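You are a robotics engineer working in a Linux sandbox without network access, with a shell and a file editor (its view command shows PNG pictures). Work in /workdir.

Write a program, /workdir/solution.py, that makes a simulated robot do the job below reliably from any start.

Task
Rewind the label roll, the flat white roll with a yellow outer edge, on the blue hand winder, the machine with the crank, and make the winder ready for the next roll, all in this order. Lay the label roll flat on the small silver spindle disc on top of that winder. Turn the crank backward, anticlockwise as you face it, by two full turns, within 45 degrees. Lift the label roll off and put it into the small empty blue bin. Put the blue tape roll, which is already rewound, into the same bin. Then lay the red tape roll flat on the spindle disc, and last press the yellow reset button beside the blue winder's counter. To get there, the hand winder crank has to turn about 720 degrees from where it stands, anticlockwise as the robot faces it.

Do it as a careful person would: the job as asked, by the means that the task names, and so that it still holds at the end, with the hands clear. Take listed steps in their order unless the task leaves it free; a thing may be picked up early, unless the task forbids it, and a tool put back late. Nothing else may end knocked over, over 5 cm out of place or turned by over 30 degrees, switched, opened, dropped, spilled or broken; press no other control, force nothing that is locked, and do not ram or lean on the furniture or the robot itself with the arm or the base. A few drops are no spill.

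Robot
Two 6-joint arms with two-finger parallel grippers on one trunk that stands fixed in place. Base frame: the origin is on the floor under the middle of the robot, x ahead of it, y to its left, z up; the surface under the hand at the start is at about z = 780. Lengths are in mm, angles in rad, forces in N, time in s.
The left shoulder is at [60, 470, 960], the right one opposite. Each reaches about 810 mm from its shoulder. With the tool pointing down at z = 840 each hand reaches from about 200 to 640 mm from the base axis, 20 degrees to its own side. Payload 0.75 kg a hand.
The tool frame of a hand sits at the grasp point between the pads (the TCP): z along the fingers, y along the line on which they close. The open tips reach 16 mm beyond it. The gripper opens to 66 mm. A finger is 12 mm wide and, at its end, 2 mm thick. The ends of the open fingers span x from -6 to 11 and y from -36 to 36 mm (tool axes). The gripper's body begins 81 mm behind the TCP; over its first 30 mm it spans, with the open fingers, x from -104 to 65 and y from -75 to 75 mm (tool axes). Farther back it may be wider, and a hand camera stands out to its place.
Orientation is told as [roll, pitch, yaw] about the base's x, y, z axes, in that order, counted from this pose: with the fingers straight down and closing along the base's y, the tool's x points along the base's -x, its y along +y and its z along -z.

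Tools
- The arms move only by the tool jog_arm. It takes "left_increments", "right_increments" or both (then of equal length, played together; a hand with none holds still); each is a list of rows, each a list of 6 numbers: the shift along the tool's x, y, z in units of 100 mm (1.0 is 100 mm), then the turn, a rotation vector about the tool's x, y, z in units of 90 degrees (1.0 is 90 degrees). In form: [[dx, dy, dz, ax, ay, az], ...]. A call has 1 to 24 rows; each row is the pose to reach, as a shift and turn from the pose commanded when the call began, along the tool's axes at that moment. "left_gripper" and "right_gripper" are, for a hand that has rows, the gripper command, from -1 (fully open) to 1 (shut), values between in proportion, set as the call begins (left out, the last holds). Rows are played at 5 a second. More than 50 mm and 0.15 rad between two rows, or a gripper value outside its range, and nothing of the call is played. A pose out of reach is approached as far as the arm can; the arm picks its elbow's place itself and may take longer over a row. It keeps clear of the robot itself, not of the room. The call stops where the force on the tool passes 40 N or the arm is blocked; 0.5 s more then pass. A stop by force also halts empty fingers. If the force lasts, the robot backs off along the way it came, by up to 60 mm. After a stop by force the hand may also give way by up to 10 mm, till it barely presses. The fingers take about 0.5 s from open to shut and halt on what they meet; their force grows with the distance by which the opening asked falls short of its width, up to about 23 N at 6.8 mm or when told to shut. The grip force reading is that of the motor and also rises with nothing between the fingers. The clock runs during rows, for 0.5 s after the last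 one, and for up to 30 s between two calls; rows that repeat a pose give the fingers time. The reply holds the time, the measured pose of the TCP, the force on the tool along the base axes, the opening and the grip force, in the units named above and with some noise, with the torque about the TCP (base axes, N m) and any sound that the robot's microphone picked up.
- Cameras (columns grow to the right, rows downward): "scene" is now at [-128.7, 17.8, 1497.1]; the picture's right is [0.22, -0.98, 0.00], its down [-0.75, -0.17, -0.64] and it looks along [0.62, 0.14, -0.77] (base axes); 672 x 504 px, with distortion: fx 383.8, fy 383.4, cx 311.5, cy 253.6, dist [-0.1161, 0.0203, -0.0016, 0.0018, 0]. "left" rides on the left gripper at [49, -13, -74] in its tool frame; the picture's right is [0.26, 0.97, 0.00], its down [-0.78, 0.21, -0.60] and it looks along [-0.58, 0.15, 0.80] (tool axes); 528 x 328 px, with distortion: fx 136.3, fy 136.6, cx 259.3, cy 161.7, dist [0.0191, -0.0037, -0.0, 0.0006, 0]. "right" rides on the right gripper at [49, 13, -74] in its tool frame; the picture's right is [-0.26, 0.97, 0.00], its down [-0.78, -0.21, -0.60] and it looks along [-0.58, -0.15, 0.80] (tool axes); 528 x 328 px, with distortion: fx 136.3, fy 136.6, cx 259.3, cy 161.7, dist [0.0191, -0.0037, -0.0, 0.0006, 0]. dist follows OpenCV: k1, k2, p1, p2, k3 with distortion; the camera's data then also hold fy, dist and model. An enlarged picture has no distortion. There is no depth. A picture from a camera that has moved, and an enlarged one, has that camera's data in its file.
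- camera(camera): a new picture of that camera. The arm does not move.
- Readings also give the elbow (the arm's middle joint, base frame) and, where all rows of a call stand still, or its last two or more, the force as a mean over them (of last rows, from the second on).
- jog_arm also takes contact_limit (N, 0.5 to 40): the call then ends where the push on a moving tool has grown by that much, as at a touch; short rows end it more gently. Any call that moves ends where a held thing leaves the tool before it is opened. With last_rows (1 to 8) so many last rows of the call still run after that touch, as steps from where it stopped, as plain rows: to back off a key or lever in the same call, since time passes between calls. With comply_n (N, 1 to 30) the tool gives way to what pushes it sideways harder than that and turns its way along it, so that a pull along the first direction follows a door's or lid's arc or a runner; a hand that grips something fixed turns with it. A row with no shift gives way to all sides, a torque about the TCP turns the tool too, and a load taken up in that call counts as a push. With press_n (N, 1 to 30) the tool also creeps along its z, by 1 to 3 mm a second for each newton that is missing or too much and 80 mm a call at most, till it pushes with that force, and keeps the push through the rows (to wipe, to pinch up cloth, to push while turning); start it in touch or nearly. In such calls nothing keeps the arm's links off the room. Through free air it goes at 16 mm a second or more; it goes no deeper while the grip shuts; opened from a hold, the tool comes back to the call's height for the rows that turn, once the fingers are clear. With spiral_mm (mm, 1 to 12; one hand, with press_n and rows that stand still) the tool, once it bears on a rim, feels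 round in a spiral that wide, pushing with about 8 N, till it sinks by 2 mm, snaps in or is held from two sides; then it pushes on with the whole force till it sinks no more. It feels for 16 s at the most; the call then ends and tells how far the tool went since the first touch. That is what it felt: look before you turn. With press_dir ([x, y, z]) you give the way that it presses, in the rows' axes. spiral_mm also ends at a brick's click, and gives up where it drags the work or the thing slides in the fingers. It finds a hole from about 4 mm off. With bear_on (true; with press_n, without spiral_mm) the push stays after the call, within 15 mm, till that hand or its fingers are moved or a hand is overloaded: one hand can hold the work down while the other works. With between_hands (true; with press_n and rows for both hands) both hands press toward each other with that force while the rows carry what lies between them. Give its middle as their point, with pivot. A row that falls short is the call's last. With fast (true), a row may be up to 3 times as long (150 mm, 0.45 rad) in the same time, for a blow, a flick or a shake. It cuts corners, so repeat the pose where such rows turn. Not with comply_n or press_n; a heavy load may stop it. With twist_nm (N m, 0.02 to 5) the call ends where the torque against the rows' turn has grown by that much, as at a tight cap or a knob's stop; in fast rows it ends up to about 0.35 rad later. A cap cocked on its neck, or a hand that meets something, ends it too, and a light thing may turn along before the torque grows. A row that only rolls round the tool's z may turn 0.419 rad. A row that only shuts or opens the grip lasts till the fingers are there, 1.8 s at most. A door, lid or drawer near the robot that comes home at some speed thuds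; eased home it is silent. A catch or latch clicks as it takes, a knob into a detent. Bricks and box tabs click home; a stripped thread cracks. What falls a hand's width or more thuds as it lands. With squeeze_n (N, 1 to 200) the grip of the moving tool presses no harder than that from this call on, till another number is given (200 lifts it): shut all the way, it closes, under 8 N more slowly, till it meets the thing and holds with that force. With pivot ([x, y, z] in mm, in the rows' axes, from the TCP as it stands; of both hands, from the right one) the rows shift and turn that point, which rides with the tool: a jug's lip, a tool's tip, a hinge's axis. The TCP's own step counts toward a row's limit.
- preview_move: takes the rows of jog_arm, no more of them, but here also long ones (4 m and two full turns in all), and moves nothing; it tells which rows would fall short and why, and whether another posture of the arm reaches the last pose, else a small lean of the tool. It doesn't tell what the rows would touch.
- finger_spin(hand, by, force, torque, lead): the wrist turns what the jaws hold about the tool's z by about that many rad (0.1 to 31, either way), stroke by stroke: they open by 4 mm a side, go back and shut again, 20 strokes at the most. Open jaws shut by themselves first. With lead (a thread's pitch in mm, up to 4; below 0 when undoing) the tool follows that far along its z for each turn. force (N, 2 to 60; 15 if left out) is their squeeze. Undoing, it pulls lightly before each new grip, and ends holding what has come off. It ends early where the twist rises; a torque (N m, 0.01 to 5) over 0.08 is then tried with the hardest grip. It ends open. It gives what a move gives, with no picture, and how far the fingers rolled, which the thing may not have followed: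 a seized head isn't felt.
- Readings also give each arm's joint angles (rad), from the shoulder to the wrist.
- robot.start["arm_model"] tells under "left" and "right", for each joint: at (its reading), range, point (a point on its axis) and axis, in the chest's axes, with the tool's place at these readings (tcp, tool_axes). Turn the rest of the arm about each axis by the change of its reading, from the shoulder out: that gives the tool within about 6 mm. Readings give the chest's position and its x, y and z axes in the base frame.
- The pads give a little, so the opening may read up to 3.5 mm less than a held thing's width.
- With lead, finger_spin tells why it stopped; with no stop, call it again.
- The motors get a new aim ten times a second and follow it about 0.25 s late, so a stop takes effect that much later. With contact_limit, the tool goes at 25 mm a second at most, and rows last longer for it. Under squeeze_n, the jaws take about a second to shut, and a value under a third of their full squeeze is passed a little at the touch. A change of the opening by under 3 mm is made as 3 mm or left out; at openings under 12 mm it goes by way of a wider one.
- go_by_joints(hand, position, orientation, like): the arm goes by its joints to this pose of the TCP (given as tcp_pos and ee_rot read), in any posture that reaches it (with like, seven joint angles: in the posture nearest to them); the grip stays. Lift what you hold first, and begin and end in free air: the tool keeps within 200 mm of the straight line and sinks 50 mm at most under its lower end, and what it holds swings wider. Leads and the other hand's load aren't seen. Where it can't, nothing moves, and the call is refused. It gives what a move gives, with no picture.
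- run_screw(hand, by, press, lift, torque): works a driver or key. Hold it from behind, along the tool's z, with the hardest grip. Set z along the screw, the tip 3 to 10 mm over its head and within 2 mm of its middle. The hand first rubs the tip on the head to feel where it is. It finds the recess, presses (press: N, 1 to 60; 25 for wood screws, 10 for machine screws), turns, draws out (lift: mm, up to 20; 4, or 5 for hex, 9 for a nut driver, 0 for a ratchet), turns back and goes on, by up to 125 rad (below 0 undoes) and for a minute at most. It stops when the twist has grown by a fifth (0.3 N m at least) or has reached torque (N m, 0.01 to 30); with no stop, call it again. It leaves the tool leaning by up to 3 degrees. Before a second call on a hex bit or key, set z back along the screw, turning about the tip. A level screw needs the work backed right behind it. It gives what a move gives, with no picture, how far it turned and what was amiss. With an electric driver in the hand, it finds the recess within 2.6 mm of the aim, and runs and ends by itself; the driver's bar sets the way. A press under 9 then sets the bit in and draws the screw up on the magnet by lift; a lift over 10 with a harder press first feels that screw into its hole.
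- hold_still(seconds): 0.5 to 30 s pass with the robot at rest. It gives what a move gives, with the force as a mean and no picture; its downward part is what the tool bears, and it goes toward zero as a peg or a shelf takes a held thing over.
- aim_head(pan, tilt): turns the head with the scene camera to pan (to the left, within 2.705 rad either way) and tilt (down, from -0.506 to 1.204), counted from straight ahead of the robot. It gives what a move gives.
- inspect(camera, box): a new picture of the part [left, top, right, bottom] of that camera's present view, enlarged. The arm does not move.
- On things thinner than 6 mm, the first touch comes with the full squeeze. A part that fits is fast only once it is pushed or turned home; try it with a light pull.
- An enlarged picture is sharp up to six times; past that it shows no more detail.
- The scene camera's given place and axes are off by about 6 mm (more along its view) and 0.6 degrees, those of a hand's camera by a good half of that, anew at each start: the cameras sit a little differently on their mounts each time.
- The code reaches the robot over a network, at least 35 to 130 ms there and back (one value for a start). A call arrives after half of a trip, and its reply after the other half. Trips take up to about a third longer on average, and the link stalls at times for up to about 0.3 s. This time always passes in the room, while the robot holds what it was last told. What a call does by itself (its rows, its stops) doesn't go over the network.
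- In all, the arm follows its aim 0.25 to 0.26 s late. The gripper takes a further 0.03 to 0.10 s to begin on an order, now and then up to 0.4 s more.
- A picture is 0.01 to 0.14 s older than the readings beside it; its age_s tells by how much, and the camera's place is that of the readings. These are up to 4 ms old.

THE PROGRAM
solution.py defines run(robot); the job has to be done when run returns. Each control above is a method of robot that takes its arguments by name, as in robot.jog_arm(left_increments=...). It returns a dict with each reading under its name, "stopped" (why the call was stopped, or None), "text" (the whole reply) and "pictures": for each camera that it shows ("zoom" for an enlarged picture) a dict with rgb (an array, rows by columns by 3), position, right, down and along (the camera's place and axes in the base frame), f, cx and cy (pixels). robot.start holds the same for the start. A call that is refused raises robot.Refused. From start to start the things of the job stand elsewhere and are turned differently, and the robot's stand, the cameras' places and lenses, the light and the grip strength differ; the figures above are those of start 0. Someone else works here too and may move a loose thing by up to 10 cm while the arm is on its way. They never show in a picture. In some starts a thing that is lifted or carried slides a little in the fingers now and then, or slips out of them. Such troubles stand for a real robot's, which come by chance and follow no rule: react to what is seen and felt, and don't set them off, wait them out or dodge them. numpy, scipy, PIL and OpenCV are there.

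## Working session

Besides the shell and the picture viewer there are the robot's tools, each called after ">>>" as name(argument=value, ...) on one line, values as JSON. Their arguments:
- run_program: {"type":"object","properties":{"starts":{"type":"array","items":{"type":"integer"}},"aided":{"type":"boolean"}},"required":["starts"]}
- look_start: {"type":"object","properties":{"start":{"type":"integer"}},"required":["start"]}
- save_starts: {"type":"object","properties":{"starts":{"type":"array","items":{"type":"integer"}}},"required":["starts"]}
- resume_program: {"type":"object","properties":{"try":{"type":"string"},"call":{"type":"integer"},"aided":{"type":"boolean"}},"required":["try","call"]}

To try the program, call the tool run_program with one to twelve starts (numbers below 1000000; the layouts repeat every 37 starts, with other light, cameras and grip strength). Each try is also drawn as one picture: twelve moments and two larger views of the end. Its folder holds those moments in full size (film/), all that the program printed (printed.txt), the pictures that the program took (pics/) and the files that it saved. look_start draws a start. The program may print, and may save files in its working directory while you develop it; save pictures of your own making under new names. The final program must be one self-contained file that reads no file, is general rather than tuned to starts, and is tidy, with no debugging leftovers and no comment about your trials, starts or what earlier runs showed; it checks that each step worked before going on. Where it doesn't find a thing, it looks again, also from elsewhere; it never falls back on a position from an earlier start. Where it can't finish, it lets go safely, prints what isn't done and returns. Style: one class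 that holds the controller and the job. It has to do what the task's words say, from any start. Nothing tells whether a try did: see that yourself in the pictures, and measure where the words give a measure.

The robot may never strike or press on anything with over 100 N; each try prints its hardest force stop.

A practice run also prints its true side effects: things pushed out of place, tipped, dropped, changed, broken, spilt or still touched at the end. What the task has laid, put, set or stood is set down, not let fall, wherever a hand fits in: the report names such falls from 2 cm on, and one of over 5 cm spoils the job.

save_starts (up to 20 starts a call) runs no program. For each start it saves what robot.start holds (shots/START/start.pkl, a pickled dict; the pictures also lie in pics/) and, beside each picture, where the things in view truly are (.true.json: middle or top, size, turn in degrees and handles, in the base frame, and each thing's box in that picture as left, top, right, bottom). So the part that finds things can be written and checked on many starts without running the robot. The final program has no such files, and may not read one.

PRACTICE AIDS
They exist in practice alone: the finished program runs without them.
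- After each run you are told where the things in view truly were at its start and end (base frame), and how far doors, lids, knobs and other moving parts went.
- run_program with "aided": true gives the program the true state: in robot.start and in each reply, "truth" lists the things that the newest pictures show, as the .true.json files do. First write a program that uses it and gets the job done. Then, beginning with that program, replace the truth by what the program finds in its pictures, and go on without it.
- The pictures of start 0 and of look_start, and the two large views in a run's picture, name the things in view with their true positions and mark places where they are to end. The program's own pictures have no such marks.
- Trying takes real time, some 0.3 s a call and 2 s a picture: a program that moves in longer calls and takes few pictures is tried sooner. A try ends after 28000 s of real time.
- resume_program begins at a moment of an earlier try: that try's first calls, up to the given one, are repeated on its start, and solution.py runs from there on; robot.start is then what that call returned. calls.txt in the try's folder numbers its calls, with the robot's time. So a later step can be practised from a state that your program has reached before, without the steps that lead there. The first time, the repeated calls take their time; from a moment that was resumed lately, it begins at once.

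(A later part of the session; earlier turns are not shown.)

```bash
cd /workdir; sed -n 420,860p job.py
```

```text
            slack = np.clip(slack + (q - before) / 0.001, -1, 1)
            aim = q + bias + FRICTION * slack
            count = int(np.ceil(self.row_counts(hand, np.array([aims[-1], aim]), 42)[0] / 1.1 + 1e-6))
            aims += list(np.linspace(aims[-1], aim, count + 1)[1:])
        for first in range(1, len(aims), 24):
            p, R = self.forward(hand, np.array(aims[first:first + 24]))
            start = self.aim[hand]
            self.jog(hand, np.hstack([to_local(start, p) / 100, turn_of(start.R.T @ R) / (np.pi / 2)]))
            self.aim[hand] = Pose(p[-1], R[-1])
        if free:
            error = (path[-1] - self.joints_now(hand)) * (np.abs(slack) == 1)
            self.trim[hand] = np.clip(self.trim[hand] + 0.5 * error, -0.04, 0.04)

    def line(self, hand, start, end):
        """The joint path of a straight move between two true poses."""
        t = np.linspace(0, 1, 9)[1:, None]
        poses = Pose(start.p + t * (end.p - start.p), start.R @ turn(t * turn_of(start.R.T @ end.R)))
        return self.joints_for(hand, poses)

    def move(self, hand, goal, step=15.0, within=None, free=True):
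        """Moves straight to a true pose; with a tolerance, corrects till it is there."""
        for _ in range(4):
            self.follow(hand, self.line(hand, self.pose(hand), goal), step, free)
            if within is None or np.linalg.norm(self.pose(hand).p - goal.p) < within:
                return

    def move_by(self, hand, offset, **options):
        p, R = self.pose(hand)
        self.move(hand, Pose(p + offset, R), **options)

    def set_gap(self, hand, gap):
        command = float(np.clip(1 - 2 * gap / FULL_GAP, -1, 1))
        self.jog(hand, np.zeros((1, 6)), **{hand + "_gripper": command})

    def within_reach(self, hand, pose):
        """The pose, drawn back toward the shoulder as far as the arm's length demands."""
        back = unit((self.shoulder[hand] - pose.p) * [1, 1, 0])
        p = pose.p + np.arange(0, 300, 5)[:, None] * back
        reach = self.joints(hand, self.as_read(hand, Pose(p, pose.R)))[1]
        return Pose(p[np.argmax(reach < REACH)], pose.R)

    def travel(self, hand, goal):
        """Goes up, across and down to a pose, as low as leaves the hand and its load clear."""
        start, solids, outline, best = self.pose(hand), self.solids(), self.outline(hand), None
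        for height in np.arange(TABLE + 60, TABLE + 341, 20):
            for draw_back in (0, 60, 140):
                ends = []
                for end in (start, goal):
                    back = unit((self.shoulder[hand] - end.p) * [1, 1, 0])
                    far = np.linalg.norm((end.p - self.shoulder[hand])[:2]) > 380
                    p = end.p + Z * max(0, height - end.p[2]) + back * draw_back * far
                    ends.append(self.within_reach(hand, Pose(p, end.R)))
                legs = [self.line(hand, start, ends[0]),
                        np.linspace(*(self.joints_for(hand, end) for end in ends), 30)[1:],
                        self.line(hand, ends[1], goal)]
                path = np.vstack([self.joints_now(hand), *legs])
                p, R = self.forward(hand, path)
                poses = Pose(p + self.shift[hand], R @ self.twist[hand])
                points = spread(poses, outline)
                room = np.minimum(clearance(points, solids, 45), points[..., 2] - TABLE).min(1)
                off_ends = np.minimum(room[0] + 0.3 * np.linalg.norm(p - p[0], axis=1),
                                      room[-1] + 0.3 * np.linalg.norm(p - p[-1], axis=1))
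                short = np.maximum(np.minimum(35, off_ends) - room, 0).max()
                cost = short ** 2 + np.linalg.norm(np.diff(p, axis=0), axis=1).sum() / 20
                if best is None or cost < best[0]:
                    best = cost, path[1:]
        self.follow(hand, best[1], 32)

    def holds(self, hand):
        return self.load is not None and self.load.hand == hand

    def outline(self, hand):
        """Points of a hand and its load, in the tool's frame."""
        points = hand_points(self.gap(hand))
        if not self.holds(hand):
            return points
        roll = ROLLS[self.load.name]
        rims = np.vstack([circle(-Z * roll.height / 2, r, 24)[:, :3] for r in (roll.radius, roll.hole)])
        return np.vstack([points, to_local(self.load.grip, rims)])

    def park(self, hand):
        """Takes a hand out of the scene camera's way; a held roll stays level and over the bench."""
        side = np.sign(self.shoulder[hand][1])
        if self.holds(hand):
            place = Pose(self.shoulder[hand] + [370, -50 * side, -90], about(Z, -0.1 * side))
            self.travel(hand, compose(place, self.load.grip))
            return
        goal = Pose(self.shoulder[hand] + [260, 30 * side, 40], tool_axes(0.1 * side, 15 * DEG))
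        if np.linalg.norm(self.pose(hand).p - goal.p) > 60:
            self.travel(hand, goal)
            self.restate_aim(hand, self.as_read(hand, goal))

    def restate_aim(self, hand, pose):
        """A move by the joints, after which the commanded pose is known exactly."""
        angles = Rotation.from_matrix(pose.R @ FINGERS_DOWN).as_euler("xyz")
        try:
            self.reply = self.robot.go_by_joints(hand=hand, position=pose.p.tolist(),
                                                 orientation=angles.tolist(),
                                                 like=self.reply[hand + "_joint angles"])
        except self.robot.Refused:
            return
        self.aim[hand] = self.reading(hand) if self.reply["stopped"] else pose
        self.trim[hand] = np.zeros(6)

    # ------------------------------------------------------------------------------ pictures

    def picture(self, camera, region=None):
        """A picture with its edge and colour maps; a hand's is placed where the hand truly is."""
        if region is None:
            reply = self.robot.camera(camera=camera)
        else:
            reply = self.robot.inspect(camera=camera, box=[int(round(v)) for v in region])
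        shot = dict(reply["pictures"]["zoom" if region is not None else camera])
        frame = Pose(np.array(shot["position"], float),
                     np.stack([shot["right"], shot["down"], shot["along"]], 1))
        shot["mask"] = np.ones(shot["rgb"].shape[:2], np.float32)
        shot["frame"] = frame
        if camera in HANDS:
            read, true = self.reading(camera), self.pose(camera)
            shot["frame"] = compose(compose(true, self.mount[camera]), compose(inverse(read), frame))
            for finger in finger_points(self.gap(camera)):
                self.blank(shot, to_base(true, finger))
        self.add_maps(shot)
        return shot

    @staticmethod
    def add_maps(shot):
        rgb = shot["rgb"].astype(np.float32) / 255
        shot["tone"] = cv2.GaussianBlur(np.sqrt(rgb), (0, 0), 0.8)
        gx, gy = (cv2.Sobel(shot["tone"], cv2.CV_32F, i, 1 - i) / 8 for i in (1, 0))
        power = (gx * gx + gy * gy).sum(2)
        floor = 0.010 ** 2 + 5 * np.median(power)
        shot["edges"] = np.dstack([(gx * gx - gy * gy).sum(2), (2 * gx * gy).sum(2)]) / (
            power + floor)[..., None]
        r, g, b = np.moveaxis(cv2.GaussianBlur(rgb, (0, 0), 0.8) + 0.02, 2, 0)
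        high, low = np.maximum(np.maximum(r, g), b), np.minimum(np.minimum(r, g), b)
        ramps = (((b - np.maximum(r, g)) / b, 0.3, 0.55), ((r - np.maximum(g, b)) / r, 0.08, 0.4),
                 ((np.minimum(r, g) - b) / high, 0.25, 0.55),
                 (np.minimum((r - b) / (r + b), g / r - 0.5), -0.08, 0.08),
                 (np.minimum(low / high, high + 0.4), 0.65, 0.85),
                 (np.minimum(low / high, 1.05 - high), 0.5, 0.75))
        shot["colours"] = [np.clip((v - a) / (z - a), 0, 1) for v, a, z in ramps]

    @staticmethod
    def project(shot, points):
        q = to_local(shot["frame"], points)
        depth = np.maximum(q[..., 2], 1.0)
        x, y = np.clip(q[..., 0] / depth, -9, 9), np.clip(q[..., 1] / depth, -9, 9)
        if "dist" in shot:
            k1, k2, p1, p2, k3 = shot["dist"]
            r2 = np.minimum(x * x + y * y, 2 * (shot["cx"] / shot["f"]) ** 2)
            k = 1 + r2 * (k1 + r2 * (k2 + r2 * k3))
            x, y = (x * k + 2 * p1 * x * y + p2 * (r2 + 2 * x * x),
                    y * k + 2 * p2 * x * y + p1 * (r2 + 2 * y * y))
        return np.stack([shot["f"] * x + shot["cx"], shot.get("fy", shot["f"]) * y + shot["cy"]], -1)

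    @staticmethod
    def sample(image, pixels):
        """The image's values at a 2D array of pixels, and zero outside it."""
        return cv2.remap(image, pixels.astype(np.float32), None, cv2.INTER_LINEAR)

    def blank(self, shot, points):
        """Marks what lies behind a convex body as not to be used."""
        pixels = np.clip(self.project(shot, points), -2000, 2000).astype(np.int32)
        hull = cv2.convexHull(pixels)
        cv2.fillConvexPoly(shot["mask"], hull, 0)
        cv2.polylines(shot["mask"], [hull], True, 0, 7)

    def zoom(self, points):
        """An enlarged scene picture that holds all these points."""
        height, width = self.overview["rgb"].shape[:2]
        pixels = self.project(self.overview, points)
        low, high = pixels.min(0) - 6, pixels.max(0) + 6
        size = np.array([width, height]) * np.clip(((high - low) / [width, height]).max(), 1 / 5, 1)
        corner = np.clip((low + high - size) / 2, 0, [width, height] - size)
        return self.picture("scene", np.r_[corner, corner + size])

    @staticmethod
    def hidden(shot, points, solids):
        """Which points lie behind one of the solids."""
        eye, steps = shot["frame"].p, np.arange(2, 260, 2.5)
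        rays = points[:, None] + unit(eye - points)[:, None] * steps[:, None]
        before_eye = steps < np.linalg.norm(eye - points, axis=1)[:, None]
        return ((clearance(rays, solids, 1.0) < -0.9) & before_eye).any(1)

    def visible(self, shot, model, solids):
        """The part of a model that shows in a picture, its edge points spaced evenly there."""
        def shown(rows):
            if len(rows):
                rows = rows[self.sample(shot["mask"], self.project(shot, rows[:, :3])[None])[0] > 0.9]
            return rows[~self.hidden(shot, rows[:, :3], solids)]

        edges = shown(model.edges)
        ends = [self.project(shot, edges[:, :3] + along * edges[:, 3:]) for along in (0, STEP)]
        lengths = np.linalg.norm(ends[1] - ends[0], axis=1)
        marks = np.floor(np.cumsum(lengths) / max(2.5, lengths.sum() / 280))
        return Model(edges[np.diff(marks, prepend=0) > 0], shown(model.probes))

    def match(self, shot, model, pivot, moves, blur=0.0):
        """How well edges and colours fit, for each of the model's shifts and turns about pivot."""
        edges = shot["edges"] * shot["mask"][..., None]
        if blur:
            edges = cv2.GaussianBlur(edges, (0, 0), blur) * np.sqrt(1 + (blur / 1.5) ** 2)
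        scores = []
        for part in np.array_split(moves, 1 + len(moves) // 1500):
            Rt, centre = np.swapaxes(turn(part[:, 3:]), 1, 2), pivot + part[:, None, :3]
            points = (model.edges[:, :3] - pivot) @ Rt + centre
            pixels = self.project(shot, points)
            t = self.project(shot, points + model.edges[:, 3:] @ Rt) - pixels
            a, b = np.moveaxis(self.sample(edges, pixels), -1, 0)
            tx, ty = t[..., 0], t[..., 1]
            agree = (a * (ty * ty - tx * tx) - b * 2 * tx * ty) / (tx * tx + ty * ty + 1e-9)
            colour, wanted = np.ones(len(part)), np.unique(model.probes[:, 3]).astype(int)
            for k in wanted:
                pixels = self.project(shot, (model.probes[model.probes[:, 3] == k, :3] - pivot) @ Rt + centre)
                colour *= (0.03 + 0.97 * self.sample(shot["colours"][k], pixels).mean(1)) ** (1 / len(wanted))
            scores.append(np.c_[agree.mean(1), colour])
        return np.vstack(scores)

    def search(self, shot, model, pivot, moves, jitter, weight=np.zeros((6, 6))):
        """Breeds the best of the tried moves, ever finer; weight holds the moves near zero."""
        distance = np.median(np.linalg.norm(model.edges[:, :3] - shot["frame"].p, axis=1))
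        for scale in (1.0, 0.7, 0.45, 0.3, 0.15):
            blur = min(0.5 * scale * jitter[:3].max() * shot["f"] / distance, 5.0)
            score = self.match(shot, model, pivot, moves, blur) @ [1, 0.6]
            best = moves[np.argsort(0.006 * ((moves @ weight) * moves).sum(1) - score)[:60]]
            young = np.repeat(best, 16, 0)
            moves = np.vstack([best, young + self.random.normal(size=young.shape) * jitter * scale * 0.7])
        return best[0]

    def refine(self, shot, model, pivot, move, weight):
        """Draws the model onto the nearest edges; gives the move and its covariance."""
        def moved(m, points):
            return self.project(shot, (points - pivot) @ turn(m[3:]).T + pivot + m[:3])

        points, index = model.edges[:, :3], np.arange(len(model.edges))
        steps = np.diag([0.05] * 3 + [0.0005] * 3)
        for width in (4.0, 3.0, 2.0, 2.0):
            pixels = moved(move, points)
            normal = unit(moved(move, points + model.edges[:, 3:]) - pixels)[:, ::-1] * [1, -1]
            offsets = np.arange(-width - 1, width + 1.1, 0.5)
            tones = self.sample(shot["tone"], pixels[:, None] + offsets[:, None] * normal[:, None])
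            slope = np.linalg.norm(tones[:, 2:] - tones[:, :-2], axis=2)
            before, here, after = slope[:, :-2], slope[:, 1:-1], slope[:, 2:]
            merit = ((here >= before) & (here > after) & (here > 0.015)) * np.sqrt(here) * np.exp(
                -0.5 * (offsets[2:-2] / width) ** 2)
            k = merit.argmax(1)
            a, b, c = before[index, k], here[index, k], after[index, k]
            found = offsets[k + 2] + 0.25 * (a - c) / np.minimum(a - 2 * b + c, -1e-9)
            target = pixels + found[:, None] * normal
            for _ in range(3):
                errors = [((moved(move + d, points) - target) * normal).sum(1) for d in (0, *steps)]
                J = (np.array(errors[1:]) - errors[0]).T / np.diag(steps)
                trust = (merit.max(1) > 0) / (1 + (errors[0] / (width / 2.5)) ** 2) ** 2
                information = J.T @ (J * trust[:, None]) + weight
                move = move - np.linalg.solve(information, J.T @ (trust * errors[0]) + weight @ move)
        return move, np.linalg.inv(information)

    def locate(self, shot, build, pose, doubt, others=(), wide=True):
        """Fits one thing near a pose; gives its pose and how well its edges and colours fit.

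        build(pose, eye) gives the thing's model, in the base frame, and its solids.
        """
        doubt = np.maximum(doubt, 1e-4)
        weight, eye, move = np.diag(doubt ** -2.0), shot["frame"].p, np.zeros(6)
        for stage in ("search", "refine", "judge")[0 if wide else 1:]:
            now = Pose(pose.p + move[:3], turn(move[3:]) @ pose.R)
            model, solids = build(now, eye)
            model = self.visible(shot, model, [*solids, *others])
            if len(model.edges) < 20:
                return now, np.zeros(2)
            if stage == "judge":
                return now, self.match(shot, model, now.p, np.zeros((1, 6)))[0]
            back = turn(-move[3:])
            model = placed(model, Pose(pose.p - back @ now.p, back))
            if stage == "search":
                moves = self.random.normal(size=(2500, 6)) * doubt
                move = self.search(shot, model, pose.p, moves, doubt / 2, weight)
            else:
                move = self.refine(shot, model, pose.p, move, weight)[0]

    # ------------------------------------------------------------------------------ the room

    @staticmethod
    def roll_builder(name):
        roll = ROLLS[name]
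        return lambda pose, eye: (placed(roll_model(roll, to_local(pose, eye)), pose),
                                  [roll_solid(roll, pose)])

    @staticmethod
    def build_bin(pose, eye):
        return placed(bin_model(), pose), bin_solids(pose)

    def build_winder(self, pose, eye, crank=None):
        """The winder; with the crank's angle, the crank is a part of its model."""
        model = winder_model(to_local(pose, eye))
        if crank is not None:
            model = joined(model, crank_model(crank, to_local(pose, eye)))
        return placed(model, pose), self.winder_solids(pose, crank)

    def winder_solids(self, pose, crank=None):
        tubes = ((DISC - 12 * Z, DISC, DISC_RADIUS), (DISC, DISC + PIN_HEIGHT * Z, 3.5),
                 (BUTTON, BUTTON * [0, 1, 1], BUTTON_RADIUS), (HUB - 14 * X, HUB, 13.5),
                 *crank_tubes(self.crank if crank is None else crank))
        return [box(pose, *HOUSING)] + [tube(to_base(pose, a), to_base(pose, b), r) for a, b, r in tubes]

    def solids(self, but=None):
        """All that the hands must keep clear of, the table aside."""
        solids = [box(Pose(np.zeros(3), np.eye(3)), (-300, 170), (-700, 700), (600, 835))]  # own deck
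        if self.winder:
            solids += self.winder_solids(self.winder) + [box(self.winder, *b) for b in KEEP_OUT]
        if self.bin:
            solids += bin_solids(self.bin)
        solids += [roll_solid(ROLLS[name], pose) for name, pose in self.rolls.items() if name != but]
        return solids + self.litter

    def sweep(self, shot, model, places, yaws=(0.0,), count=3, apart=45.0):
        """The best few distinct poses for an upright model among these places."""
        rows = grid(np.arange(len(places)), yaws)
        moves = np.c_[places[rows[:, 0].astype(int)], np.outer(rows[:, 1], Z)]
        distance = np.linalg.norm(places.mean(0) - shot["frame"].p)
        model = Model(model.edges[::1 + len(model.edges) // 150], model.probes)
        score = self.match(shot, model, np.zeros(3), moves, 3.0 * shot["f"] / distance) @ [1, 1]
        poses = []
        for _ in range(count):
            best = moves[score.argmax()]
            poses.append(Pose(best[:3], turn(best[3:])))
            near = np.linalg.norm(moves[:, :3] - best[:3], axis=1) < apart
            score[near & (np.cos(moves[:, 5] - best[5]) > 0.5)] = -9
        return poses

    def find_winder(self):
        shot = self.overview
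        model = winder_model(shot["frame"].p - [600, 300, TABLE])
        places = grid(np.arange(400, 800, 8), np.arange(-100, 600, 8), [TABLE])
        guesses = self.sweep(shot, model, places, np.arange(-24, 25, 8) * DEG, 2)
        doubt = np.array([8, 8, 0, 0, 0, 4 * DEG])
        pose, score = max((self.locate(shot, self.build_winder, guess, doubt) for guess in guesses),
                          key=lambda fit: fit[1].sum())
        close = self.zoom(to_base(pose, grid((-100, 220), (-260, 80), (0, 200))))
        pose, score = self.locate(close, self.build_winder, pose, doubt / 2)
        return pose if score[0] > 0.35 and score[1] > 0.5 else None

    def find_bin(self, shot):
        places = to_base(self.winder, grid(*(np.arange(a, b, 10) for a, b in BENCH), [0]))
        blue = cv2.GaussianBlur(shot["colours"][BLUE], (0, 0), shot["f"] / 25)
        blue = self.sample(blue, self.project(shot, places + 35 * Z)[None])[0]
        model = bin_model()
        guesses = self.sweep(shot, Model(model.edges[model.edges[:, 2] > 38], model.probes),
                             places[np.argsort(-blue)[:500]], np.arange(0, 360, 8) * DEG, 3)
        doubt = np.array([7, 7, 0, 0, 0, 4 * DEG])
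        fits = [self.locate(shot, self.build_bin, guess, doubt) for guess in guesses]
        first = max(fits, key=lambda fit: fit[1].prod())[0]
        fits += [self.locate(shot, self.build_bin, compose(first, Pose(x * X, about(Z, np.pi))), doubt)
                 for x in (-30, 0, 30)]
        pose, score = max(fits, key=lambda fit: fit[1] @ [1, 0.3])
        return pose if score[0] > 0.35 and score[1] > 0.4 else None

    def in_bin(self, p):
        x, y, z = np.moveaxis(to_local(self.bin, p), -1, 0)
        return (-96 < x) & (x < 90) & (np.abs(y) < 62) & (z < BIN_HEIGHT)

    def resting_places(self, roll):
        """Where the middle of a roll may be when it lies flat: bench, bin, winder and disc."""
        bench = to_base(self.winder, grid(*(np.arange(a, b, 6) for a, b in BENCH), [0]))
        bench = bench[clearance(bench + 10 * Z, [box(self.winder, *HOUSING)]) > 30]
        bench[self.in_bin(bench), 2] += BIN_FLOOR
        top = grid(*(np.arange(a, b, 6) for a, b in HOUSING[:2]), [HOUSING[2][1] + 1])
        top[np.linalg.norm((top - DISC)[:, :2], axis=1) < DISC_RADIUS, 2] = DISC[2]
        return np.vstack([bench, to_base(self.winder, top)]) + Z * roll.height / 2

    def find_roll(self, shot, name, places, doubt, guesses=(), count=4):
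        """The pose of a roll that lies near one of these places or guesses, or None."""
        build = self.roll_builder(name)
        middle = Pose(places.mean(0), np.eye(3))
        model, solids = build(middle, shot["frame"].p)
        model = Model(*(rows[~self.hidden(shot, rows[:, :3], solids)] for rows in model))
        model = placed(model, inverse(middle))
        guesses = [*guesses, *self.sweep(shot, model, places, count=count)]
        others = self.winder_solids(self.winder) + bin_solids(self.bin)
        fits = [self.locate(shot, build, guess, doubt, others) for guess in guesses]
        pose, score = max(fits, key=lambda fit: fit[1].prod())
        return pose if score[0] > 0.35 and score[1] > 0.28 else None

    def find_litter(self, shot):
        """Small loose things on the bench, seen by their thin dark lines."""
        xs, ys = np.arange(BENCH[0][0] - 10, -10, 2.0), np.arange(*BENCH[1], 2.0)
        places = to_base(self.winder, grid(xs, ys, [4]))
        tone = shot["tone"][..., 1:].mean(2)
        lines = cv2.morphologyEx(tone, cv2.MORPH_BLACKHAT, np.ones((7, 7), np.uint8))
        lines = self.sample(lines, self.project(shot, places).reshape(len(xs), len(ys), 2))
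        for straight in ((1, 60), (60, 1)):  # the bench's edge and seam
            wide = cv2.dilate(lines, np.ones((3, 3), np.uint8))
            lines = lines * (cv2.morphologyEx(wide, cv2.MORPH_OPEN, np.ones(straight, np.uint8)) < 0.025)
        marked = np.flatnonzero(lines > 0.035)
        solids = [s._replace(half=s.half + 8, bore=None) for s in self.solids()]
        marked = marked[~self.hidden(shot, places[marked], solids)]
        image = np.zeros(lines.shape, np.uint8)
        image.flat[marked] = 1
        image = cv2.dilate(image, np.ones((5, 5), np.uint8))
        _, _, stats, middles = cv2.connectedComponentsWithStats(image)
        middles = middles[(stats[:, 2:4].min(1) > 12) & (stats[:, 2:4].max(1) < 45)]
        feet = to_base(self.winder, np.c_[xs[0] + 2 * middles[:, 1], ys[0] + 2 * middles[:, 0],
                                          np.zeros(len(middles))])
        return [tube(foot, foot + 9 * Z, 26) for foot in feet]

    def face(self, pan):
        self.reply = self.robot.aim_head(pan=pan, tilt=0.8)
        self.overview = self.picture("scene")

    def survey(self):
        """Parks the hands and finds the bin, the rolls and the litter anew."""
        for hand in HANDS:
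            self.park(hand)
        shot = self.zoom(to_base(self.winder, grid((BENCH[0][0], 230), (-640, 130), (0, 60))))
        before, self.bin = self.bin, self.find_bin(shot) or self.find_bin(self.picture("scene"))
        if self.bin is None:
            self.bin = before
            raise Retry("the bin is not in sight")
        known, self.rolls = self.rolls, {}
        doubt = np.array([4, 4, 1.5, 2 * DEG, 2 * DEG, 0])
        for name, roll in ROLLS.items():
            if self.load and self.load.name == name:
                continue
            last = [known[name]] if name in known else []
            stowed = last and before and np.abs(to_local(before, last[0].p)[:2] / [90, 62]).max() < 1
            if stowed:
                last = [compose(compose(self.bin, inverse(before)), last[0])]
            pose = self.find_roll(shot, name, self.resting_places(roll), doubt, last)
            if pose or stowed:
                self.rolls[name] = pose or last[0]
        self.litter = []
        self.litter = self.find_litter(shot)

    def lies(self, name, goal):
        """Whether a roll is known to lie in the bin, or flat on the disc."""
        pose = self.rolls.get(name)
        if pose is None or goal == "bin":
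            return pose is not None and self.in_bin(pose.p)
        offset = to_local(self.winder, pose.p) - DISC - Z * ROLLS[name].height / 2
        return np.linalg.norm(offset[:2]) < 15 and abs(offset[2]) < 8 and lean_of(pose) < 10 * DEG
```

```bash
cd /workdir; sed -n 860,1283p job.py
```

```text
        return np.linalg.norm(offset[:2]) < 15 and abs(offset[2]) < 8 and lean_of(pose) < 10 * DEG

    # ------------------------------------------------------------------- the hands' own sight

    def calibrate_camera(self, hand):
        """Learns from the open fingers in its picture how a hand's camera is mounted."""
        self.set_gap(hand, FULL_GAP)
        shot, tool = self.picture(hand), self.pose(hand)
        shot["mask"][:] = 1
        model = finger_model(self.gap(hand))
        seen, score = self.locate(shot, lambda pose, eye: (placed(model, pose), []), tool,
                                  np.array([4, 4, 4] + [0.4 * DEG] * 3))
        if score[0] > 0.6:
            self.mount[hand] = compose(compose(inverse(seen), tool), self.mount[hand])

    def correct(self, hand, seen, known):
        """A thing at known showed at seen: the hand is out by as much."""
        true, read = compose(compose(known, inverse(seen)), self.pose(hand)), self.reading(hand)
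        self.shift[hand], self.twist[hand] = true.p - read.p, read.R.T @ true.R

    def load_solids(self, hand):
        if not self.holds(hand):
            return []
        solid = roll_solid(ROLLS[self.load.name], compose(self.pose(hand), inverse(self.load.grip)))
        return [solid._replace(half=solid.half + 3, bore=0.0)]

    def look(self, hand):
        """A picture from a hand's camera; it also measures how a held roll hangs in the fingers."""
        shot, tool = self.picture(hand), self.pose(hand)
        if self.holds(hand):
            seen, score = self.locate(shot, self.roll_builder(self.load.name),
                                      compose(tool, inverse(self.load.grip)),
                                      np.array([4, 4, 4, 7 * DEG, 7 * DEG, 0]))
            if score[0] > 0.35:
                self.load = self.load._replace(grip=compose(inverse(seen), tool))
        return shot

    def sight(self, shot, hand, build, pose, mm, degrees):
        """Where a large thing shows in a hand's picture, and how well it fits there."""
        others = self.load_solids(hand) + [roll_solid(ROLLS[n], p) for n, p in self.rolls.items()]
        pivot = Pose(self.pose(hand).p, np.eye(3))  # the hand's errors turn about the hand
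        offset = compose(inverse(pivot), pose)
        seen, score = self.locate(shot, lambda at, eye: build(compose(at, offset), eye), pivot,
                                  np.array([mm] * 3 + [degrees * DEG] * 3), others)
        return compose(seen, offset), score[0]

    def sight_well(self, hand, build, pose, mm, degrees):
        shot = self.look(hand)
        seen, score = max((self.sight(shot, hand, build, pose, mm * k, degrees) for k in (0.6, 1, 1.7)),
                          key=lambda fit: fit[1])
        if score < 0.4:
            raise Retry(f"the {hand} camera does not show what it should")
        return seen

    def sight_winder(self, hand, mm, degrees):
        build = partial(self.build_winder, crank=self.crank)
        self.correct(hand, self.sight_well(hand, build, self.winder, mm, degrees), self.winder)

    def sight_bin(self, hand, mm, degrees):
        seen = self.sight_well(hand, self.build_bin, self.bin, mm, degrees)
        if np.linalg.norm(seen.p - self.bin.p) > 45 or abs(turn_of(seen.R @ self.bin.R.T)[2]) > 14 * DEG:
            raise Retry("the bin has been moved")
        self.correct(hand, seen, self.bin)

    def sight_crank(self, hand):
        """Finds the hand's place and the crank's angle together."""
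        shot, fits, angle = self.look(hand), {}, self.crank
        for offsets in ((0, -10, 10), (-5, 5), (-2.5, 2.5)):
            for crank in angle + np.array(offsets) * DEG:
                fits[crank] = self.sight(shot, hand, partial(self.build_winder, crank=crank), self.winder, 5, 1.5)
            angle = max(fits, key=lambda crank: fits[crank][1])
        seen, score = fits[angle]
        if score < 0.45:
            raise Retry("the crank is not where it should be")
        self.crank = angle
        self.correct(hand, seen, self.winder)

    def see_roll(self, hand, name, span):
        """Where a roll shows in a hand's camera, up to about span from its known place."""
        known, steps = self.rolls[name], np.arange(-span, span + 1, 5)
        places = known.p + grid(steps, steps, (-12, 0, 12))
        doubt = np.array([5, 5, 5, 3 * DEG, 3 * DEG, 0])
        seen = self.find_roll(self.picture(hand), name, places, doubt, [known], 2)
        if seen is None:
            raise Retry(f"the {name} is not where it was")
        return Pose(seen.p, align(known.R[:, 2], seen.R[:, 2]) @ known.R)

    def sight_roll(self, hand, name, span):
        """Small differences are the hand's own errors; beyond them the roll has been moved."""
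        known, seen = self.rolls[name], self.see_roll(hand, name, span)
        offset = (seen.p - known.p) * [1, 1, 0]
        moved = unit(offset) * max(np.linalg.norm(offset) - 18, 0)
        self.rolls[name] = Pose(known.p + moved, known.R)
        self.correct(hand, seen, self.rolls[name])
        if np.linalg.norm(moved) > 20:
            raise Retry(f"the {name} has been moved")

    # ------------------------------------------------------------------------------ planning

    def costs(self, hand, poses, points, solids, way_in=HOVER * Z):
        """What speaks against each of many tool poses: reach, wrist and nearness to things."""
        cost = np.zeros(len(poses.p))
        for p in (poses.p, poses.p + way_in):
            q, reach = self.joints(hand, self.as_read(hand, Pose(p, poses.R)))
            cost += (excess(reach, 540, 45) + excess(reach, REACH - 6, 2) + excess(-reach, -260, 20)
                     + excess(-q[:, 4], -0.55, 0.25) + excess(-q[:, 4], -0.28, 0.02)
                     + excess(q[:, 4], 1.9, 0.05) + excess(np.abs(q[:, 3]), 0.5, 0.8)
                     + excess(np.abs(q[:, 3]), 1.4, 0.05) + excess(np.abs(q[:, 5]), 0.6, 1.2)
                     + excess(np.abs(q[:, 5]), 2.3, 0.05))
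        fair = np.flatnonzero(cost < TOO_COSTLY)
        if len(fair):
            cloud = spread(Pose(poses.p[fair], poses.R[fair]), points)
            wanted = 6 + np.clip(-points[:, 2] / 6, 0, 14)  # more room away from the fingertips
            room = np.minimum(clearance(cloud, solids, 20), cloud[..., 2] - TABLE + 2)
            lack = ((wanted - room) / wanted).max(1)
            cost[fair] += excess(lack, 0, 0.4) + excess(lack, 0.85, 0.04)
        return cost

    def best_yaw(self, hand, grip, place, gap, solids):
        """The least cost of a grip on a roll at this place, and the roll's frame for it."""
        frames = Pose(place.p, place.R @ about(Z, YAWS))
        cost = self.costs(hand, compose(frames, grip), hand_points(gap), solids)
        return cost.min(), Pose(place.p, frames.R[cost.argmin()])

    def grip_costs(self, name, place):
        roll, solids = ROLLS[name], self.solids(but=name)
        return np.array([self.best_yaw(hand, wall_grip(roll, tilt, side), place, open_gap(roll), solids)[0]
                         + (tilt / 0.8) ** 2 for hand, tilt, side in GRIPS])

    def goal_places(self, name, goal):
        """Where a roll may be laid. In the bin the first goes to the back, the second beside it."""
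        roll = ROLLS[name]
        if goal == "disc":
            return [Pose(to_base(self.winder, DISC + Z * roll.height / 2), np.eye(3))]
        inside = [(to_local(self.bin, pose.p), ROLLS[n].radius) for n, pose in self.rolls.items()
                  if n != name and self.in_bin(pose.p)]
        back, side = roll.radius - 92, 56 - roll.radius
        spots = grid(np.arange(back, 88 - roll.radius, 2), (-side, side), [BIN_FLOOR + roll.height / 2])
        room = np.full(len(spots), 4.0)
        for p, radius in inside:
            room = np.minimum(room, np.linalg.norm((spots - p)[:, :2], axis=1) - radius - roll.radius)
        good = spots[room > room.max() - 1.5]
        return [Pose(to_base(self.bin, good[good[:, 1] == y][0]), np.eye(3)) for y in np.unique(good[:, 1])]

    def relay_places(self, name):
        """Free places on the bench, where one hand can leave a roll for another grip."""
        roll = ROLLS[name]
        spots = to_base(self.winder, grid(np.arange(BENCH[0][0] + 85, 200, 10), np.arange(-500, 60, 10), [0]))
        room = clearance(spots[:, None] + np.outer([5, 35, 66], Z), self.solids(but=name), 130).min(1)
        far = np.max([np.linalg.norm(spots - self.shoulder[hand], axis=1) for hand in HANDS], 0)
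        score = np.minimum(room - roll.radius, 50) - 0.25 * far
        score[room < roll.radius + 12] = -np.inf
        places = []
        while len(places) < 10 and np.isfinite(score.max()):
            best = spots[score.argmax()]
            cost = excess(roll.radius + 35 - room[score.argmax()], 0, 8)
            places.append((Pose(best + Z * roll.height / 2, np.eye(3)), cost))
            score[np.linalg.norm(spots - best, axis=1) < 45] = -np.inf
        return places

    def destinations(self, name, goal):
        """Each place to take a roll to: its kind, pose, the cost after it and its grips' costs."""
        options = [(goal, place, 0.0, self.grip_costs(name, place)) for place in self.goal_places(name, goal)]
        direct = np.min([option[3] for option in options], 0)
        for place, cramped in self.relay_places(name):
            costs = self.grip_costs(name, place)
            options.append(("bench", place, RELAY_COST + cramped + (costs + direct).min(), costs))
        return options

    # -------------------------------------------------------------------------- moving a roll

    def pick(self, name, options):
        roll = ROLLS[name]
        onward = np.min([after + costs for _, _, after, costs in options], 0)
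        total = self.grip_costs(name, self.rolls[name]) + onward
        if total.min() > 2 * TOO_COSTLY:
            raise Retry(f"there is no way to take the {name}")
        hand, tilt, side = GRIPS[total.argmin()]
        grip = wall_grip(roll, tilt, side)
        self.rolls[name] = self.best_yaw(hand, grip, self.rolls[name], open_gap(roll), self.solids(name))[1]
        self.set_gap(hand, open_gap(roll))
        self.travel(hand, raised(compose(self.rolls[name], grip), HOVER + 10))
        for span, height in ((110, roll.depth + 14), (30, 0)):
            self.sight_roll(hand, name, span)
            goal = compose(self.rolls[name], grip)
            self.move(hand, raised(goal, roll.depth + 14), within=2.5)
            self.move(hand, raised(goal, height), step=6, within=2.5)
        self.set_gap(hand, 0)
        del self.rolls[name]
        if not 6 < self.gap(hand) < roll.radius - roll.hole + 7:
            self.set_gap(hand, open_gap(roll))
            raise Retry(f"the grip missed the {name}")
        self.load = Load(hand, name, grip)
        self.move(hand, raised(goal, HOVER), step=10)
        self.look(hand)

    def put(self, options):
        """Takes the held roll to the best of these places and sets it down there."""
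        hand, name, grip = self.load
        roll, solids, plans = ROLLS[name], self.solids(), []
        for kind, place, after, _ in options:
            for lean in np.array([0, -5, 5, -10, 10]) * DEG:
                leant = compose(Pose(Z * roll.radius * abs(lean), about(Y, lean)), grip)
                cost, frame = self.best_yaw(hand, leant, place, open_gap(roll) - 6, solids)
                plans.append((cost + after + (lean / 0.1) ** 2, kind, frame, lean))
        cost, kind, frame, lean = min(plans, key=lambda plan: plan[0])
        aside = 3.0 * np.sign(grip.p[1]) * (kind == "disc")  # keeps the inner finger off the pin
        frame = compose(frame, Pose(np.array([0, aside, roll.radius * abs(lean)]), about(Y, lean)))
        heights = {"disc": (HOVER, PIN_HEIGHT + 10, 10), "bin": (85, 72, 25), "bench": (HOVER, 18)}[kind]
        self.travel(hand, self.within_reach(hand, raised(compose(frame, self.load.grip), heights[0])))
        for stage, height in enumerate(heights[1:]):
            if kind == "bench":
                self.look(hand)
            else:
                sight = self.sight_winder if kind == "disc" else self.sight_bin
                sight(hand, *((11.0, 3.0) if stage == 0 else (4.0, 1.5)))
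            goal = compose(frame, self.load.grip)
            self.move(hand, raised(goal, heights[stage] if stage else height), within=2.5)
            self.move(hand, raised(goal, height), step=8, within=2.5)
        self.push(hand, raised(goal, heights[-1]), -Z, heights[-1] + 25, 7.0)
        self.release()

    def push(self, hand, start, direction, length, lag):
        """Feels along a line till the tool trails by lag, and relaxes; gives how far it got."""
        for distance in np.arange(4.0, length + lag, 4.0):
            try:
                self.move(hand, Pose(start.p + distance * direction, start.R), step=60, free=False)
            except Retry:
                break
            if distance - (self.pose(hand).p - start.p) @ direction > lag:
                break
        got = (self.pose(hand).p - start.p) @ direction
        self.relax(hand)
        return got

    def relax(self, hand):
        """Takes the load off the arm without moving it."""
        self.follow(hand, self.joints_now(hand), 60, free=False)

    def release(self):
        hand, name, grip = self.load
        pose = compose(self.pose(hand), inverse(grip))
        self.set_gap(hand, self.gap(hand) + 14)
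        self.load = None
        self.rolls[name] = Pose(pose.p, np.eye(3))
        self.move_by(hand, 20 * Z, step=6)
        self.move(hand, self.within_reach(hand, raised(self.pose(hand), HOVER - 15)))

    def withdraw(self):
        """Takes both hands back from where a step went wrong."""
        if self.load and self.gap(self.load.hand) < 4:
            self.load = None
        for hand in HANDS:
            pose = self.pose(hand)
            if clearance(to_base(pose, hand_points(0)), self.solids()).min() < 25 or pose.p[2] < TABLE + 50:
                if not self.holds(hand):
                    self.set_gap(hand, max(self.gap(hand), 36))
                way = Z if self.holds(hand) else unit(Z * 0.5 - pose.R[:, 2])
                self.move(hand, self.within_reach(hand, Pose(pose.p + 40 * way, pose.R)), step=8)

    def persist(self, step, *arguments, tries=10):
        """Repeats a step, with a new look each time, till it reports that it is done."""
        trouble = None
        for _ in range(tries):
            try:
                if trouble:
                    trouble = None
                    self.withdraw()
                if step(*arguments):
                    return
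            except (Retry, self.robot.Refused) as why:
                trouble = why
                print(f"Trying again: {why}")
        raise GiveUp(trouble or "it does not come out right")

    def bring(self, name, goal):
        """One leg of a roll's way to the disc or the bin; true if it is there already."""
        self.survey()
        if self.lies(name, goal):
            return True
        if not self.load and name not in self.rolls:
            raise Retry(f"the {name} is not in sight")
        options = self.destinations(name, goal)
        if not self.load:
            self.pick(name, options)
        self.put(options)
        return False

    # ---------------------------------------------------------------------- crank and button

    def crank_pose(self, angle, lean, back=0.0):
        """The tool on the crank's handle, leaning sideways about it, or drawn back from it."""
        R = self.winder.R @ about(X, lean) @ tool_axes(0.0, CRANK_TILT)
        p = to_base(self.winder, handle_place(angle) + CRANK_GRIP * X)
        return Pose(p - (3 + back) * R[:, 2], R)

    def look_at_crank(self):
        """Reads the crank's angle in the scene camera, within half a turn of what it was."""
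        self.park("left")
        shot = self.zoom(to_base(self.winder, grid((-100, 0), (-80, 80), (10, 160))))
        eye, angles = to_local(self.winder, shot["frame"].p), self.crank + np.arange(-180, 180) * DEG
        scores = [self.match(shot, placed(crank_model(angle, eye), self.winder), self.winder.p,
                             np.zeros((1, 6)))[0] @ [1, 0.3] for angle in angles]
        if max(scores) < 0.45:
            raise Retry("the crank is not in sight")
        self.crank = angles[np.argmax(scores)]

    def stroke_end(self, goal):
        """Strokes are quarter turns that end on the diagonals, where the hand has room."""
        way = np.sign(goal - self.crank)
        diagonal = (np.round((self.crank + way * 70 * DEG) / (np.pi / 2) - 0.5) + 0.5) * np.pi / 2
        return self.crank + way * min(abs(diagonal - self.crank), abs(goal - self.crank), 100 * DEG)

    def sweep_handle(self, hand, angles, leans, back, **options):
        path = [self.joints_for(hand, self.crank_pose(angle, lean, back))
                for angle, lean in zip(np.linspace(*angles, 13), np.linspace(*leans, 13))]
        self.follow(hand, path[1:], **options)

    def wind(self, goal):
        """Turns the crank toward an angle; true if it is there already.

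        The handle is fixed to its crank, so the hand turns with it and grips anew for each stroke.
        """
        hand, lean = "left", None
        self.look_at_crank()
        if abs(goal - self.crank) < 12 * DEG:
            return True
        self.set_gap(hand, CRANK_GAP)
        for _ in range(14):
            if abs(goal - self.crank) < 8 * DEG:
                break
            end = self.stroke_end(goal)
            before, lean = lean, (end - self.crank) / 2
            if before is None:
                self.travel(hand, self.crank_pose(self.crank, lean, 60))
                self.sight_winder(hand, 11.0, 3.0)
                self.move(hand, self.crank_pose(self.crank, lean, CRANK_BACK))
            else:
                self.sweep_handle(hand, (self.crank, self.crank), (-before, lean), CRANK_BACK, step=20)
            self.sight_crank(hand)
            end = self.crank + np.clip(end - self.crank, -100 * DEG, 100 * DEG)
            self.move(hand, self.crank_pose(self.crank, lean), step=8, within=3)
            self.set_gap(hand, 0)
            if not 10 < self.gap(hand) < 26:
                raise Retry("the grip missed the crank's handle")
            start, self.crank = self.crank, (self.crank + end) / 2
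            self.sweep_handle(hand, (start, end), (lean, lean - end + start), 0, step=13, free=False)
            self.crank, lean = end, end - start - lean
            self.relax(hand)
            self.set_gap(hand, CRANK_GAP)
            self.move_by(hand, -CRANK_BACK * self.pose(hand).R[:, 2], step=10)
        self.move_by(hand, -20 * self.pose(hand).R[:, 2])
        return False

    def press_reset(self):
        """Presses the button with the shut fingertips; true if it was felt to go home."""
        hand, inward = "left", self.winder.R[:, 0]
        self.survey()
        stances = grid(np.arange(-40, 21, 10), (55, 62, 69, 76)) * DEG
        R = np.array([self.winder.R @ tool_axes(yaw, tilt) for yaw, tilt in stances])
        p = to_base(self.winder, BUTTON + 2 * Z) - R @ (TIP * Z)
        cost = sum(self.costs(hand, Pose(p - back * inward, R), hand_points(gap), self.solids(), -30 * inward)
                   for back, gap in ((10, 0), (35, FULL_GAP)))
        best = np.argmin(cost + 8 * (1 - R[:, :, 2] @ inward))

        def before_button(distance, height=0.0):
            return Pose(p[best] - distance * inward + height * Z, R[best])

        self.set_gap(hand, FULL_GAP)
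        self.travel(hand, before_button(60, 30))
        self.sight_winder(hand, 11.0, 3.0)
        self.move(hand, before_button(25), step=10, within=3)
        self.sight_winder(hand, 4.0, 1.5)
        self.set_gap(hand, 0)
        self.move(hand, before_button(8), step=8, within=2)
        travel = self.push(hand, before_button(8), inward, 8 + BUTTON_TRAVEL + 6, 8.0) - 8
        self.move(hand, before_button(50), step=10)
        return abs(travel - BUTTON_TRAVEL) < 3.5

    # ------------------------------------------------------------------------------- the job

    def get_ready(self):
        """Clears the view, finds the winder and learns the errors of the hands."""
        for hand in HANDS:
            self.restate_aim(hand, self.reading(hand))
            self.park(hand)
            self.calibrate_camera(hand)
        for pan in (0.12, 0.4, -0.2):
            self.face(pan)
            self.winder = self.find_winder()
            if self.winder:
                break
        else:
            raise Retry("the winder is not in sight")
        self.look_at_crank()
        self.survey()
        self.travel("left", compose(self.winder, Pose(np.array([-150.0, -40, 190]), tool_axes(-0.15, 30 * DEG))))
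        self.sight_winder("left", 14.0, 3.5)
        self.shift["right"] = self.shift["left"] / 2  # the scene camera's error is common to both
        return True

    def run(self):
        steps = {"get ready": (self.get_ready,),
                 "lay the label roll on the disc": (self.bring, "label roll", "disc"),
                 "turn the crank": (lambda: self.wind(wound),),
                 "put the label roll into the bin": (self.bring, "label roll", "bin"),
                 "put the blue tape roll into the bin": (self.bring, "blue tape roll", "bin"),
                 "lay the red tape roll on the disc": (self.bring, "red tape roll", "disc"),
                 "press the reset button": (self.press_reset,)}
        try:
            for title, step in list(steps.items()):
                if title == "lay the label roll on the disc":
                    wound = self.crank + 4 * np.pi
                self.persist(*step)
                del steps[title]
            self.survey()
        except (GiveUp, Retry) as why:
            print(f"Stopped: {why}. Not done: {'; '.join(steps)}.")
        else:
            print("The job is done.")


def run(robot):
    WinderJob(robot).run()
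```

```bash
cd /workdir; ls runs; ls runs/011_start9 | head -20; grep -n "" runs/011_start9/log.txt | sed -n 95,175p | cut -c1-230
```

```text
002_start1
004_start0
005_start0
006_start0
007_start0
008_start0
009_start0
009_start1
009_start2
010_start0
011_start1
011_start14
011_start3
011_start9
calls.txt
film
film.png
log.txt
ov
pics
printed.txt
raw
solution.py
95:c95 t148   corr l [-0.9 0.1 -1.7] [-0.4 -0.7 -0.6] shift [1.0 5.6 -9.3] tw [2.7 0.2 -1.4]
96:c95 t148   sight_crank #21 312 truth -313.4 [0.76 0.67 0.56 0.74 0.71 0.76 0.73]
97:c96 t152   move l [558 249 904] err [-0.9 1.3 -1.6] 0.5d n 1 F [2 -3 4]
98:c97 t153   gap l 0 -> 17.9
99:c100 t159   gap l 46 -> 45.8
100:c101 t161   move l [535 344 916] err [-0.1 0.1 1.8] 0.6d n 1 F [16 -1 -6]
101:c103 t164   corr l [1.1 -1.0 0.7] [0.3 0.1 0.8] shift [2.0 4.6 -8.6] tw [2.2 0.8 -1.7]
102:c103 t164   sight_crank #22 398 truth -398.8 [0.62 0.66 0.43 0.62 0.67 0.69 0.67]
103:c104 t168   move l [559 323 911] err [0.8 0.0 0.2] 0.1d n 1 F [2 -4 5]
104:c105 t169   gap l 0 -> 19.0
105:c108 t176   gap l 46 -> 45.8
106:c109 t177   move l [536 353 841] err [-0.4 -0.1 -0.6] 0.3d n 1 F [14 -1 -8]
107:c111 t182   corr l [-2.5 1.5 -1.5] [0.1 -0.9 -0.1] shift [-0.4 6.0 -10.1] tw [1.8 0.1 -2.2]
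108:c111 t182   sight_crank #23 488 truth -485.3 [0.44 0.53 0.37 0.49 0.51 0.52 0.53]
109:c112 t185   move l [559 333 833] err [1.2 -1.4 1.2] 0.3d n 1 F [-14 8 5]
110:c113 t186   gap l 0 -> 19.5
111:c116 t193   gap l 46 -> 46.3
112:c117 t195   move l [535 282 833] err [-1.2 -0.1 -0.4] 0.3d n 1 F [14 -4 -9]
113:c119 t200   corr l [2.5 -1.1 2.4] [0.0 1.4 0.1] shift [2.0 4.9 -7.7] tw [2.2 1.2 -1.3]
114:c119 t200   sight_crank #24 580 truth -576.1 [0.50 0.56 0.43 0.51 0.56 0.56 0.56]
115:c120 t204   move l [558 254 825] err [0.1 0.7 -1.1] 0.3d n 1 F [3 -4 5]
116:c121 t204   gap l 0 -> 19.2
117:c124 t211   gap l 46 -> 46.1
118:c125 t213   move l [533 273 916] err [1.1 -0.9 2.0] 0.6d n 1 F [15 -5 -5]
119:c127 t216   corr l [-2.3 -3.3 1.5] [-0.8 -1.6 -0.1] shift [-0.3 1.6 -6.2] tw [2.7 -0.3 -2.2]
120:c127 t216   sight_crank #25 672 truth -674.4 [0.75 0.70 0.61 0.75 0.71 0.76 0.73]
121:c128 t220   move l [558 250 905] err [-0.8 1.5 -1.6] 0.3d n 1 F [-16 11 0]
122:c129 t222   gap l 0 -> 18.1
123:c132 t226   gap l 46 -> 45.8
124:c133 t227   move l [537 299 938] err [-0.7 0.7 1.0] 0.5d n 1 F [17 -5 -3]
125:c134 t228   move l [528 307 956] err [-0.2 -0.5 0.4] 0.1d n 1 F [16 -5 -3]
126:c134 t228  wind 
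127:c135 t231   travel l [320 500 1000] err [-2.1 0.7 6.8] tilt 15 q [0.07 -0.50 2.23 0.06 1.14 -0.02] r320 trim [-2 15 -1 -1 1 -0]
128:c137 t232   look_at_crank #26 718 truth -717.9 []
129:c137 t232  bring label roll bin
130:c138 t232   find_bin #27 [403 -118 780][-0 0 170] ['[0.66 0.79]', '[0.49 0.99]', '[0.48 0.99]']
131:c138 t232   find_roll #27 label roll [738 286 962][1 -0 -0] ['[0.88 0.90]', '[0.88 0.90]', '[0.82 0.84]']
132:c138 t232   find_roll #27 blue tape roll [580 -76 789][0 -0 -0] ['[0.62 0.60]', '[0.60 0.60]', '[0.85 0.17]']
133:c138 t232   find_roll #27 red tape roll [676 -195 789][1 1 -0] ['[0.85 0.91]', '[0.85 0.91]', '[0.30 0.71]']
134:c138 t232   destinations #27 bin[448 -117]0+8/0 bin[446 -133]0+23/0 bench[417 53]8+0/0 bench[456 23]11+0/1 bench[506 2]19+0/2 bench[418 103]17+0/1 bench[725 -71]538+6960/523 bench[559 181]18+0/2937 bench[550 231]17+0/6228 benc
135:c138 t232   pick label roll
136:c139 t238    gap l 39 -> 38.8
137:c140 t242    travel l [720 255 1035] err [-0.1 0.9 -4.5] tilt 46 q [-0.28 0.80 0.59 -0.14 0.96 0.30] r594 trim [-1 1 -8 1 4 -4]
138:c141 t242    find_roll #28 label roll [737 286 946][-0 2 -30] ['[0.85 0.80]', '[0.85 0.79]', '[0.24 0.28]']
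139:c141 t242    corr l [-2.8 -0.6 15.2] [0.7 -2.2 -0.0] shift [-3.1 1.0 8.9] tw [1.5 -1.9 -1.0]
140:c142 t244    move l [720 255 1006] err [0.1 0.3 -1.1] 0.2d n 1 F [6 -2 7]
141:c144 t246    move l [720 255 1006] err [-0.8 -1.7 0.8] 0.4d n 2 F [-8 3 -8]
142:c145 t246    find_roll #29 label roll [737 286 961][1 0 0] ['[0.79 0.89]', '[0.77 0.87]', '[0.22 0.44]']
143:c145 t246    corr l [0.1 0.8 0.7] [-0.0 -0.8 -0.0] shift [-3.0 1.8 9.6] tw [1.2 -2.6 -0.7]
144:c146 t248    move l [720 255 1006] err [0.3 0.4 2.3] 0.1d n 1 F [-30 9 -7]
145:c148 t250    move l [720 255 975] err [0.2 0.8 -0.9] 0.2d n 2 F [-6 0 -8]
146:c149 t252    gap l 0 -> 19.4
147:c150 t253    move l [720 255 1025] err [-1.1 -1.0 -0.5] 0.3d n 1 F [-32 10 -8]
148:c151 t253    load #30 [0.67 0.94] d [6.1 1.3 -4.0] [-3.7 -7.5 0.1] grip [-4.1 -38.7 15.5] gap 17.3
149:c151 t253   put 
150:c152 t259    travel l [418 -142 906] err [0.3 2.0 -0.4] tilt 49 q [-1.14 1.01 0.68 0.54 0.80 -0.68] r588 trim [-2 7 -26 -1 12 2]
151:c153 t259    load #31 [0.85 0.86] d [1.1 -0.5 2.0] [2.3 -7.2 -0.5] grip [-3.0 -37.6 15.6] gap 16.6
152:c153 t259    sight_well #31 [0.53 0.53 0.46]
153:c153 t259    corr l [13.4 5.1 -7.7] [-3.1 4.4 0.8] shift [10.4 7.0 1.9] tw [4.2 -1.1 -5.0]
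154:c156 t262    move l [420 -142 893] err [0.3 0.6 -2.2] 0.3d n 3 F [-8 18 -1]
155:c157 t263    move l [420 -142 893] err [0.6 0.9 -0.0] 0.3d n 1 F [-2 7 -5]
156:c158 t263    load #32 [0.84 0.87] d [0.6 -0.8 2.0] [-0.5 -1.0 0.1] grip [-3.4 -36.9 13.3] gap 16.5
157:c158 t263    sight_well #32 [0.60 0.60 0.59]
158:c158 t263    corr l [0.7 1.6 1.0] [-1.7 -0.2 -0.9] shift [11.1 8.5 2.9] tw [5.6 -2.4 -5.2]
159:c162 t267    move l [420 -141 891] err [-4.3 9.4 -14.3] 1.1d n 4 F [-2 4 -3]
160:c166 t271    move l [420 -141 844] err [-6.5 13.5 -23.5] 3.1d n 4 F [6 -13 1]
161:c167 t272    move l [420 -141 840] err [-7.5 15.4 -25.0] 3.8d n 1 F [9 -22 8]
162:c168 t273    move l [420 -141 836] err [-7.8 15.9 -21.1] 3.5d n 1 F [10 -25 10]
163:c169 t274    move l [420 -141 832] err [-7.7 16.4 -17.4] 3.3d n 1 F [10 -24 12]
164:c170 t275    move l [420 -141 828] err [-7.9 16.5 -13.3] 3.2d n 1 F [-10 24 11]
165:c171 t276    move l [420 -141 824] err [-7.8 15.6 -9.2] 3.2d n 1 F [-10 24 15]
166:c172 t277    move l [420 -141 820] err [-7.2 14.8 -5.1] 2.9d n 1 F [-7 15 18]
167:c173 t278    move l [420 -141 816] err [-7.2 13.8 -0.7] 3.0d n 1 F [-3 5 17]
168:c174 t279    move l [420 -141 812] err [-6.7 13.2 3.0] 2.3d n 1 F [7 -17 20]
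169:c175 t280    move l [420 -141 808] err [-6.2 12.7 6.8] 2.1d n 1 F [7 -20 22]
170:c176 t281    move l [420 -141 804] err [-5.9 12.5 10.7] 1.9d n 1 F [-7 15 22]
171:c177 t282    push #32 got 29.3 of 50
172:c178 t283    gap l 31 -> 30.6
173:c179 t285    move l [410 -121 827] err [-5.7 10.1 -19.1] 2.9d n 1 F [6 -12 -2]
174:c180 t286    move l [404 -111 843] err [-8.7 13.6 -33.9] 4.7d n 1 F [11 -24 -7]
175:c180 t286  bring label roll bin
```

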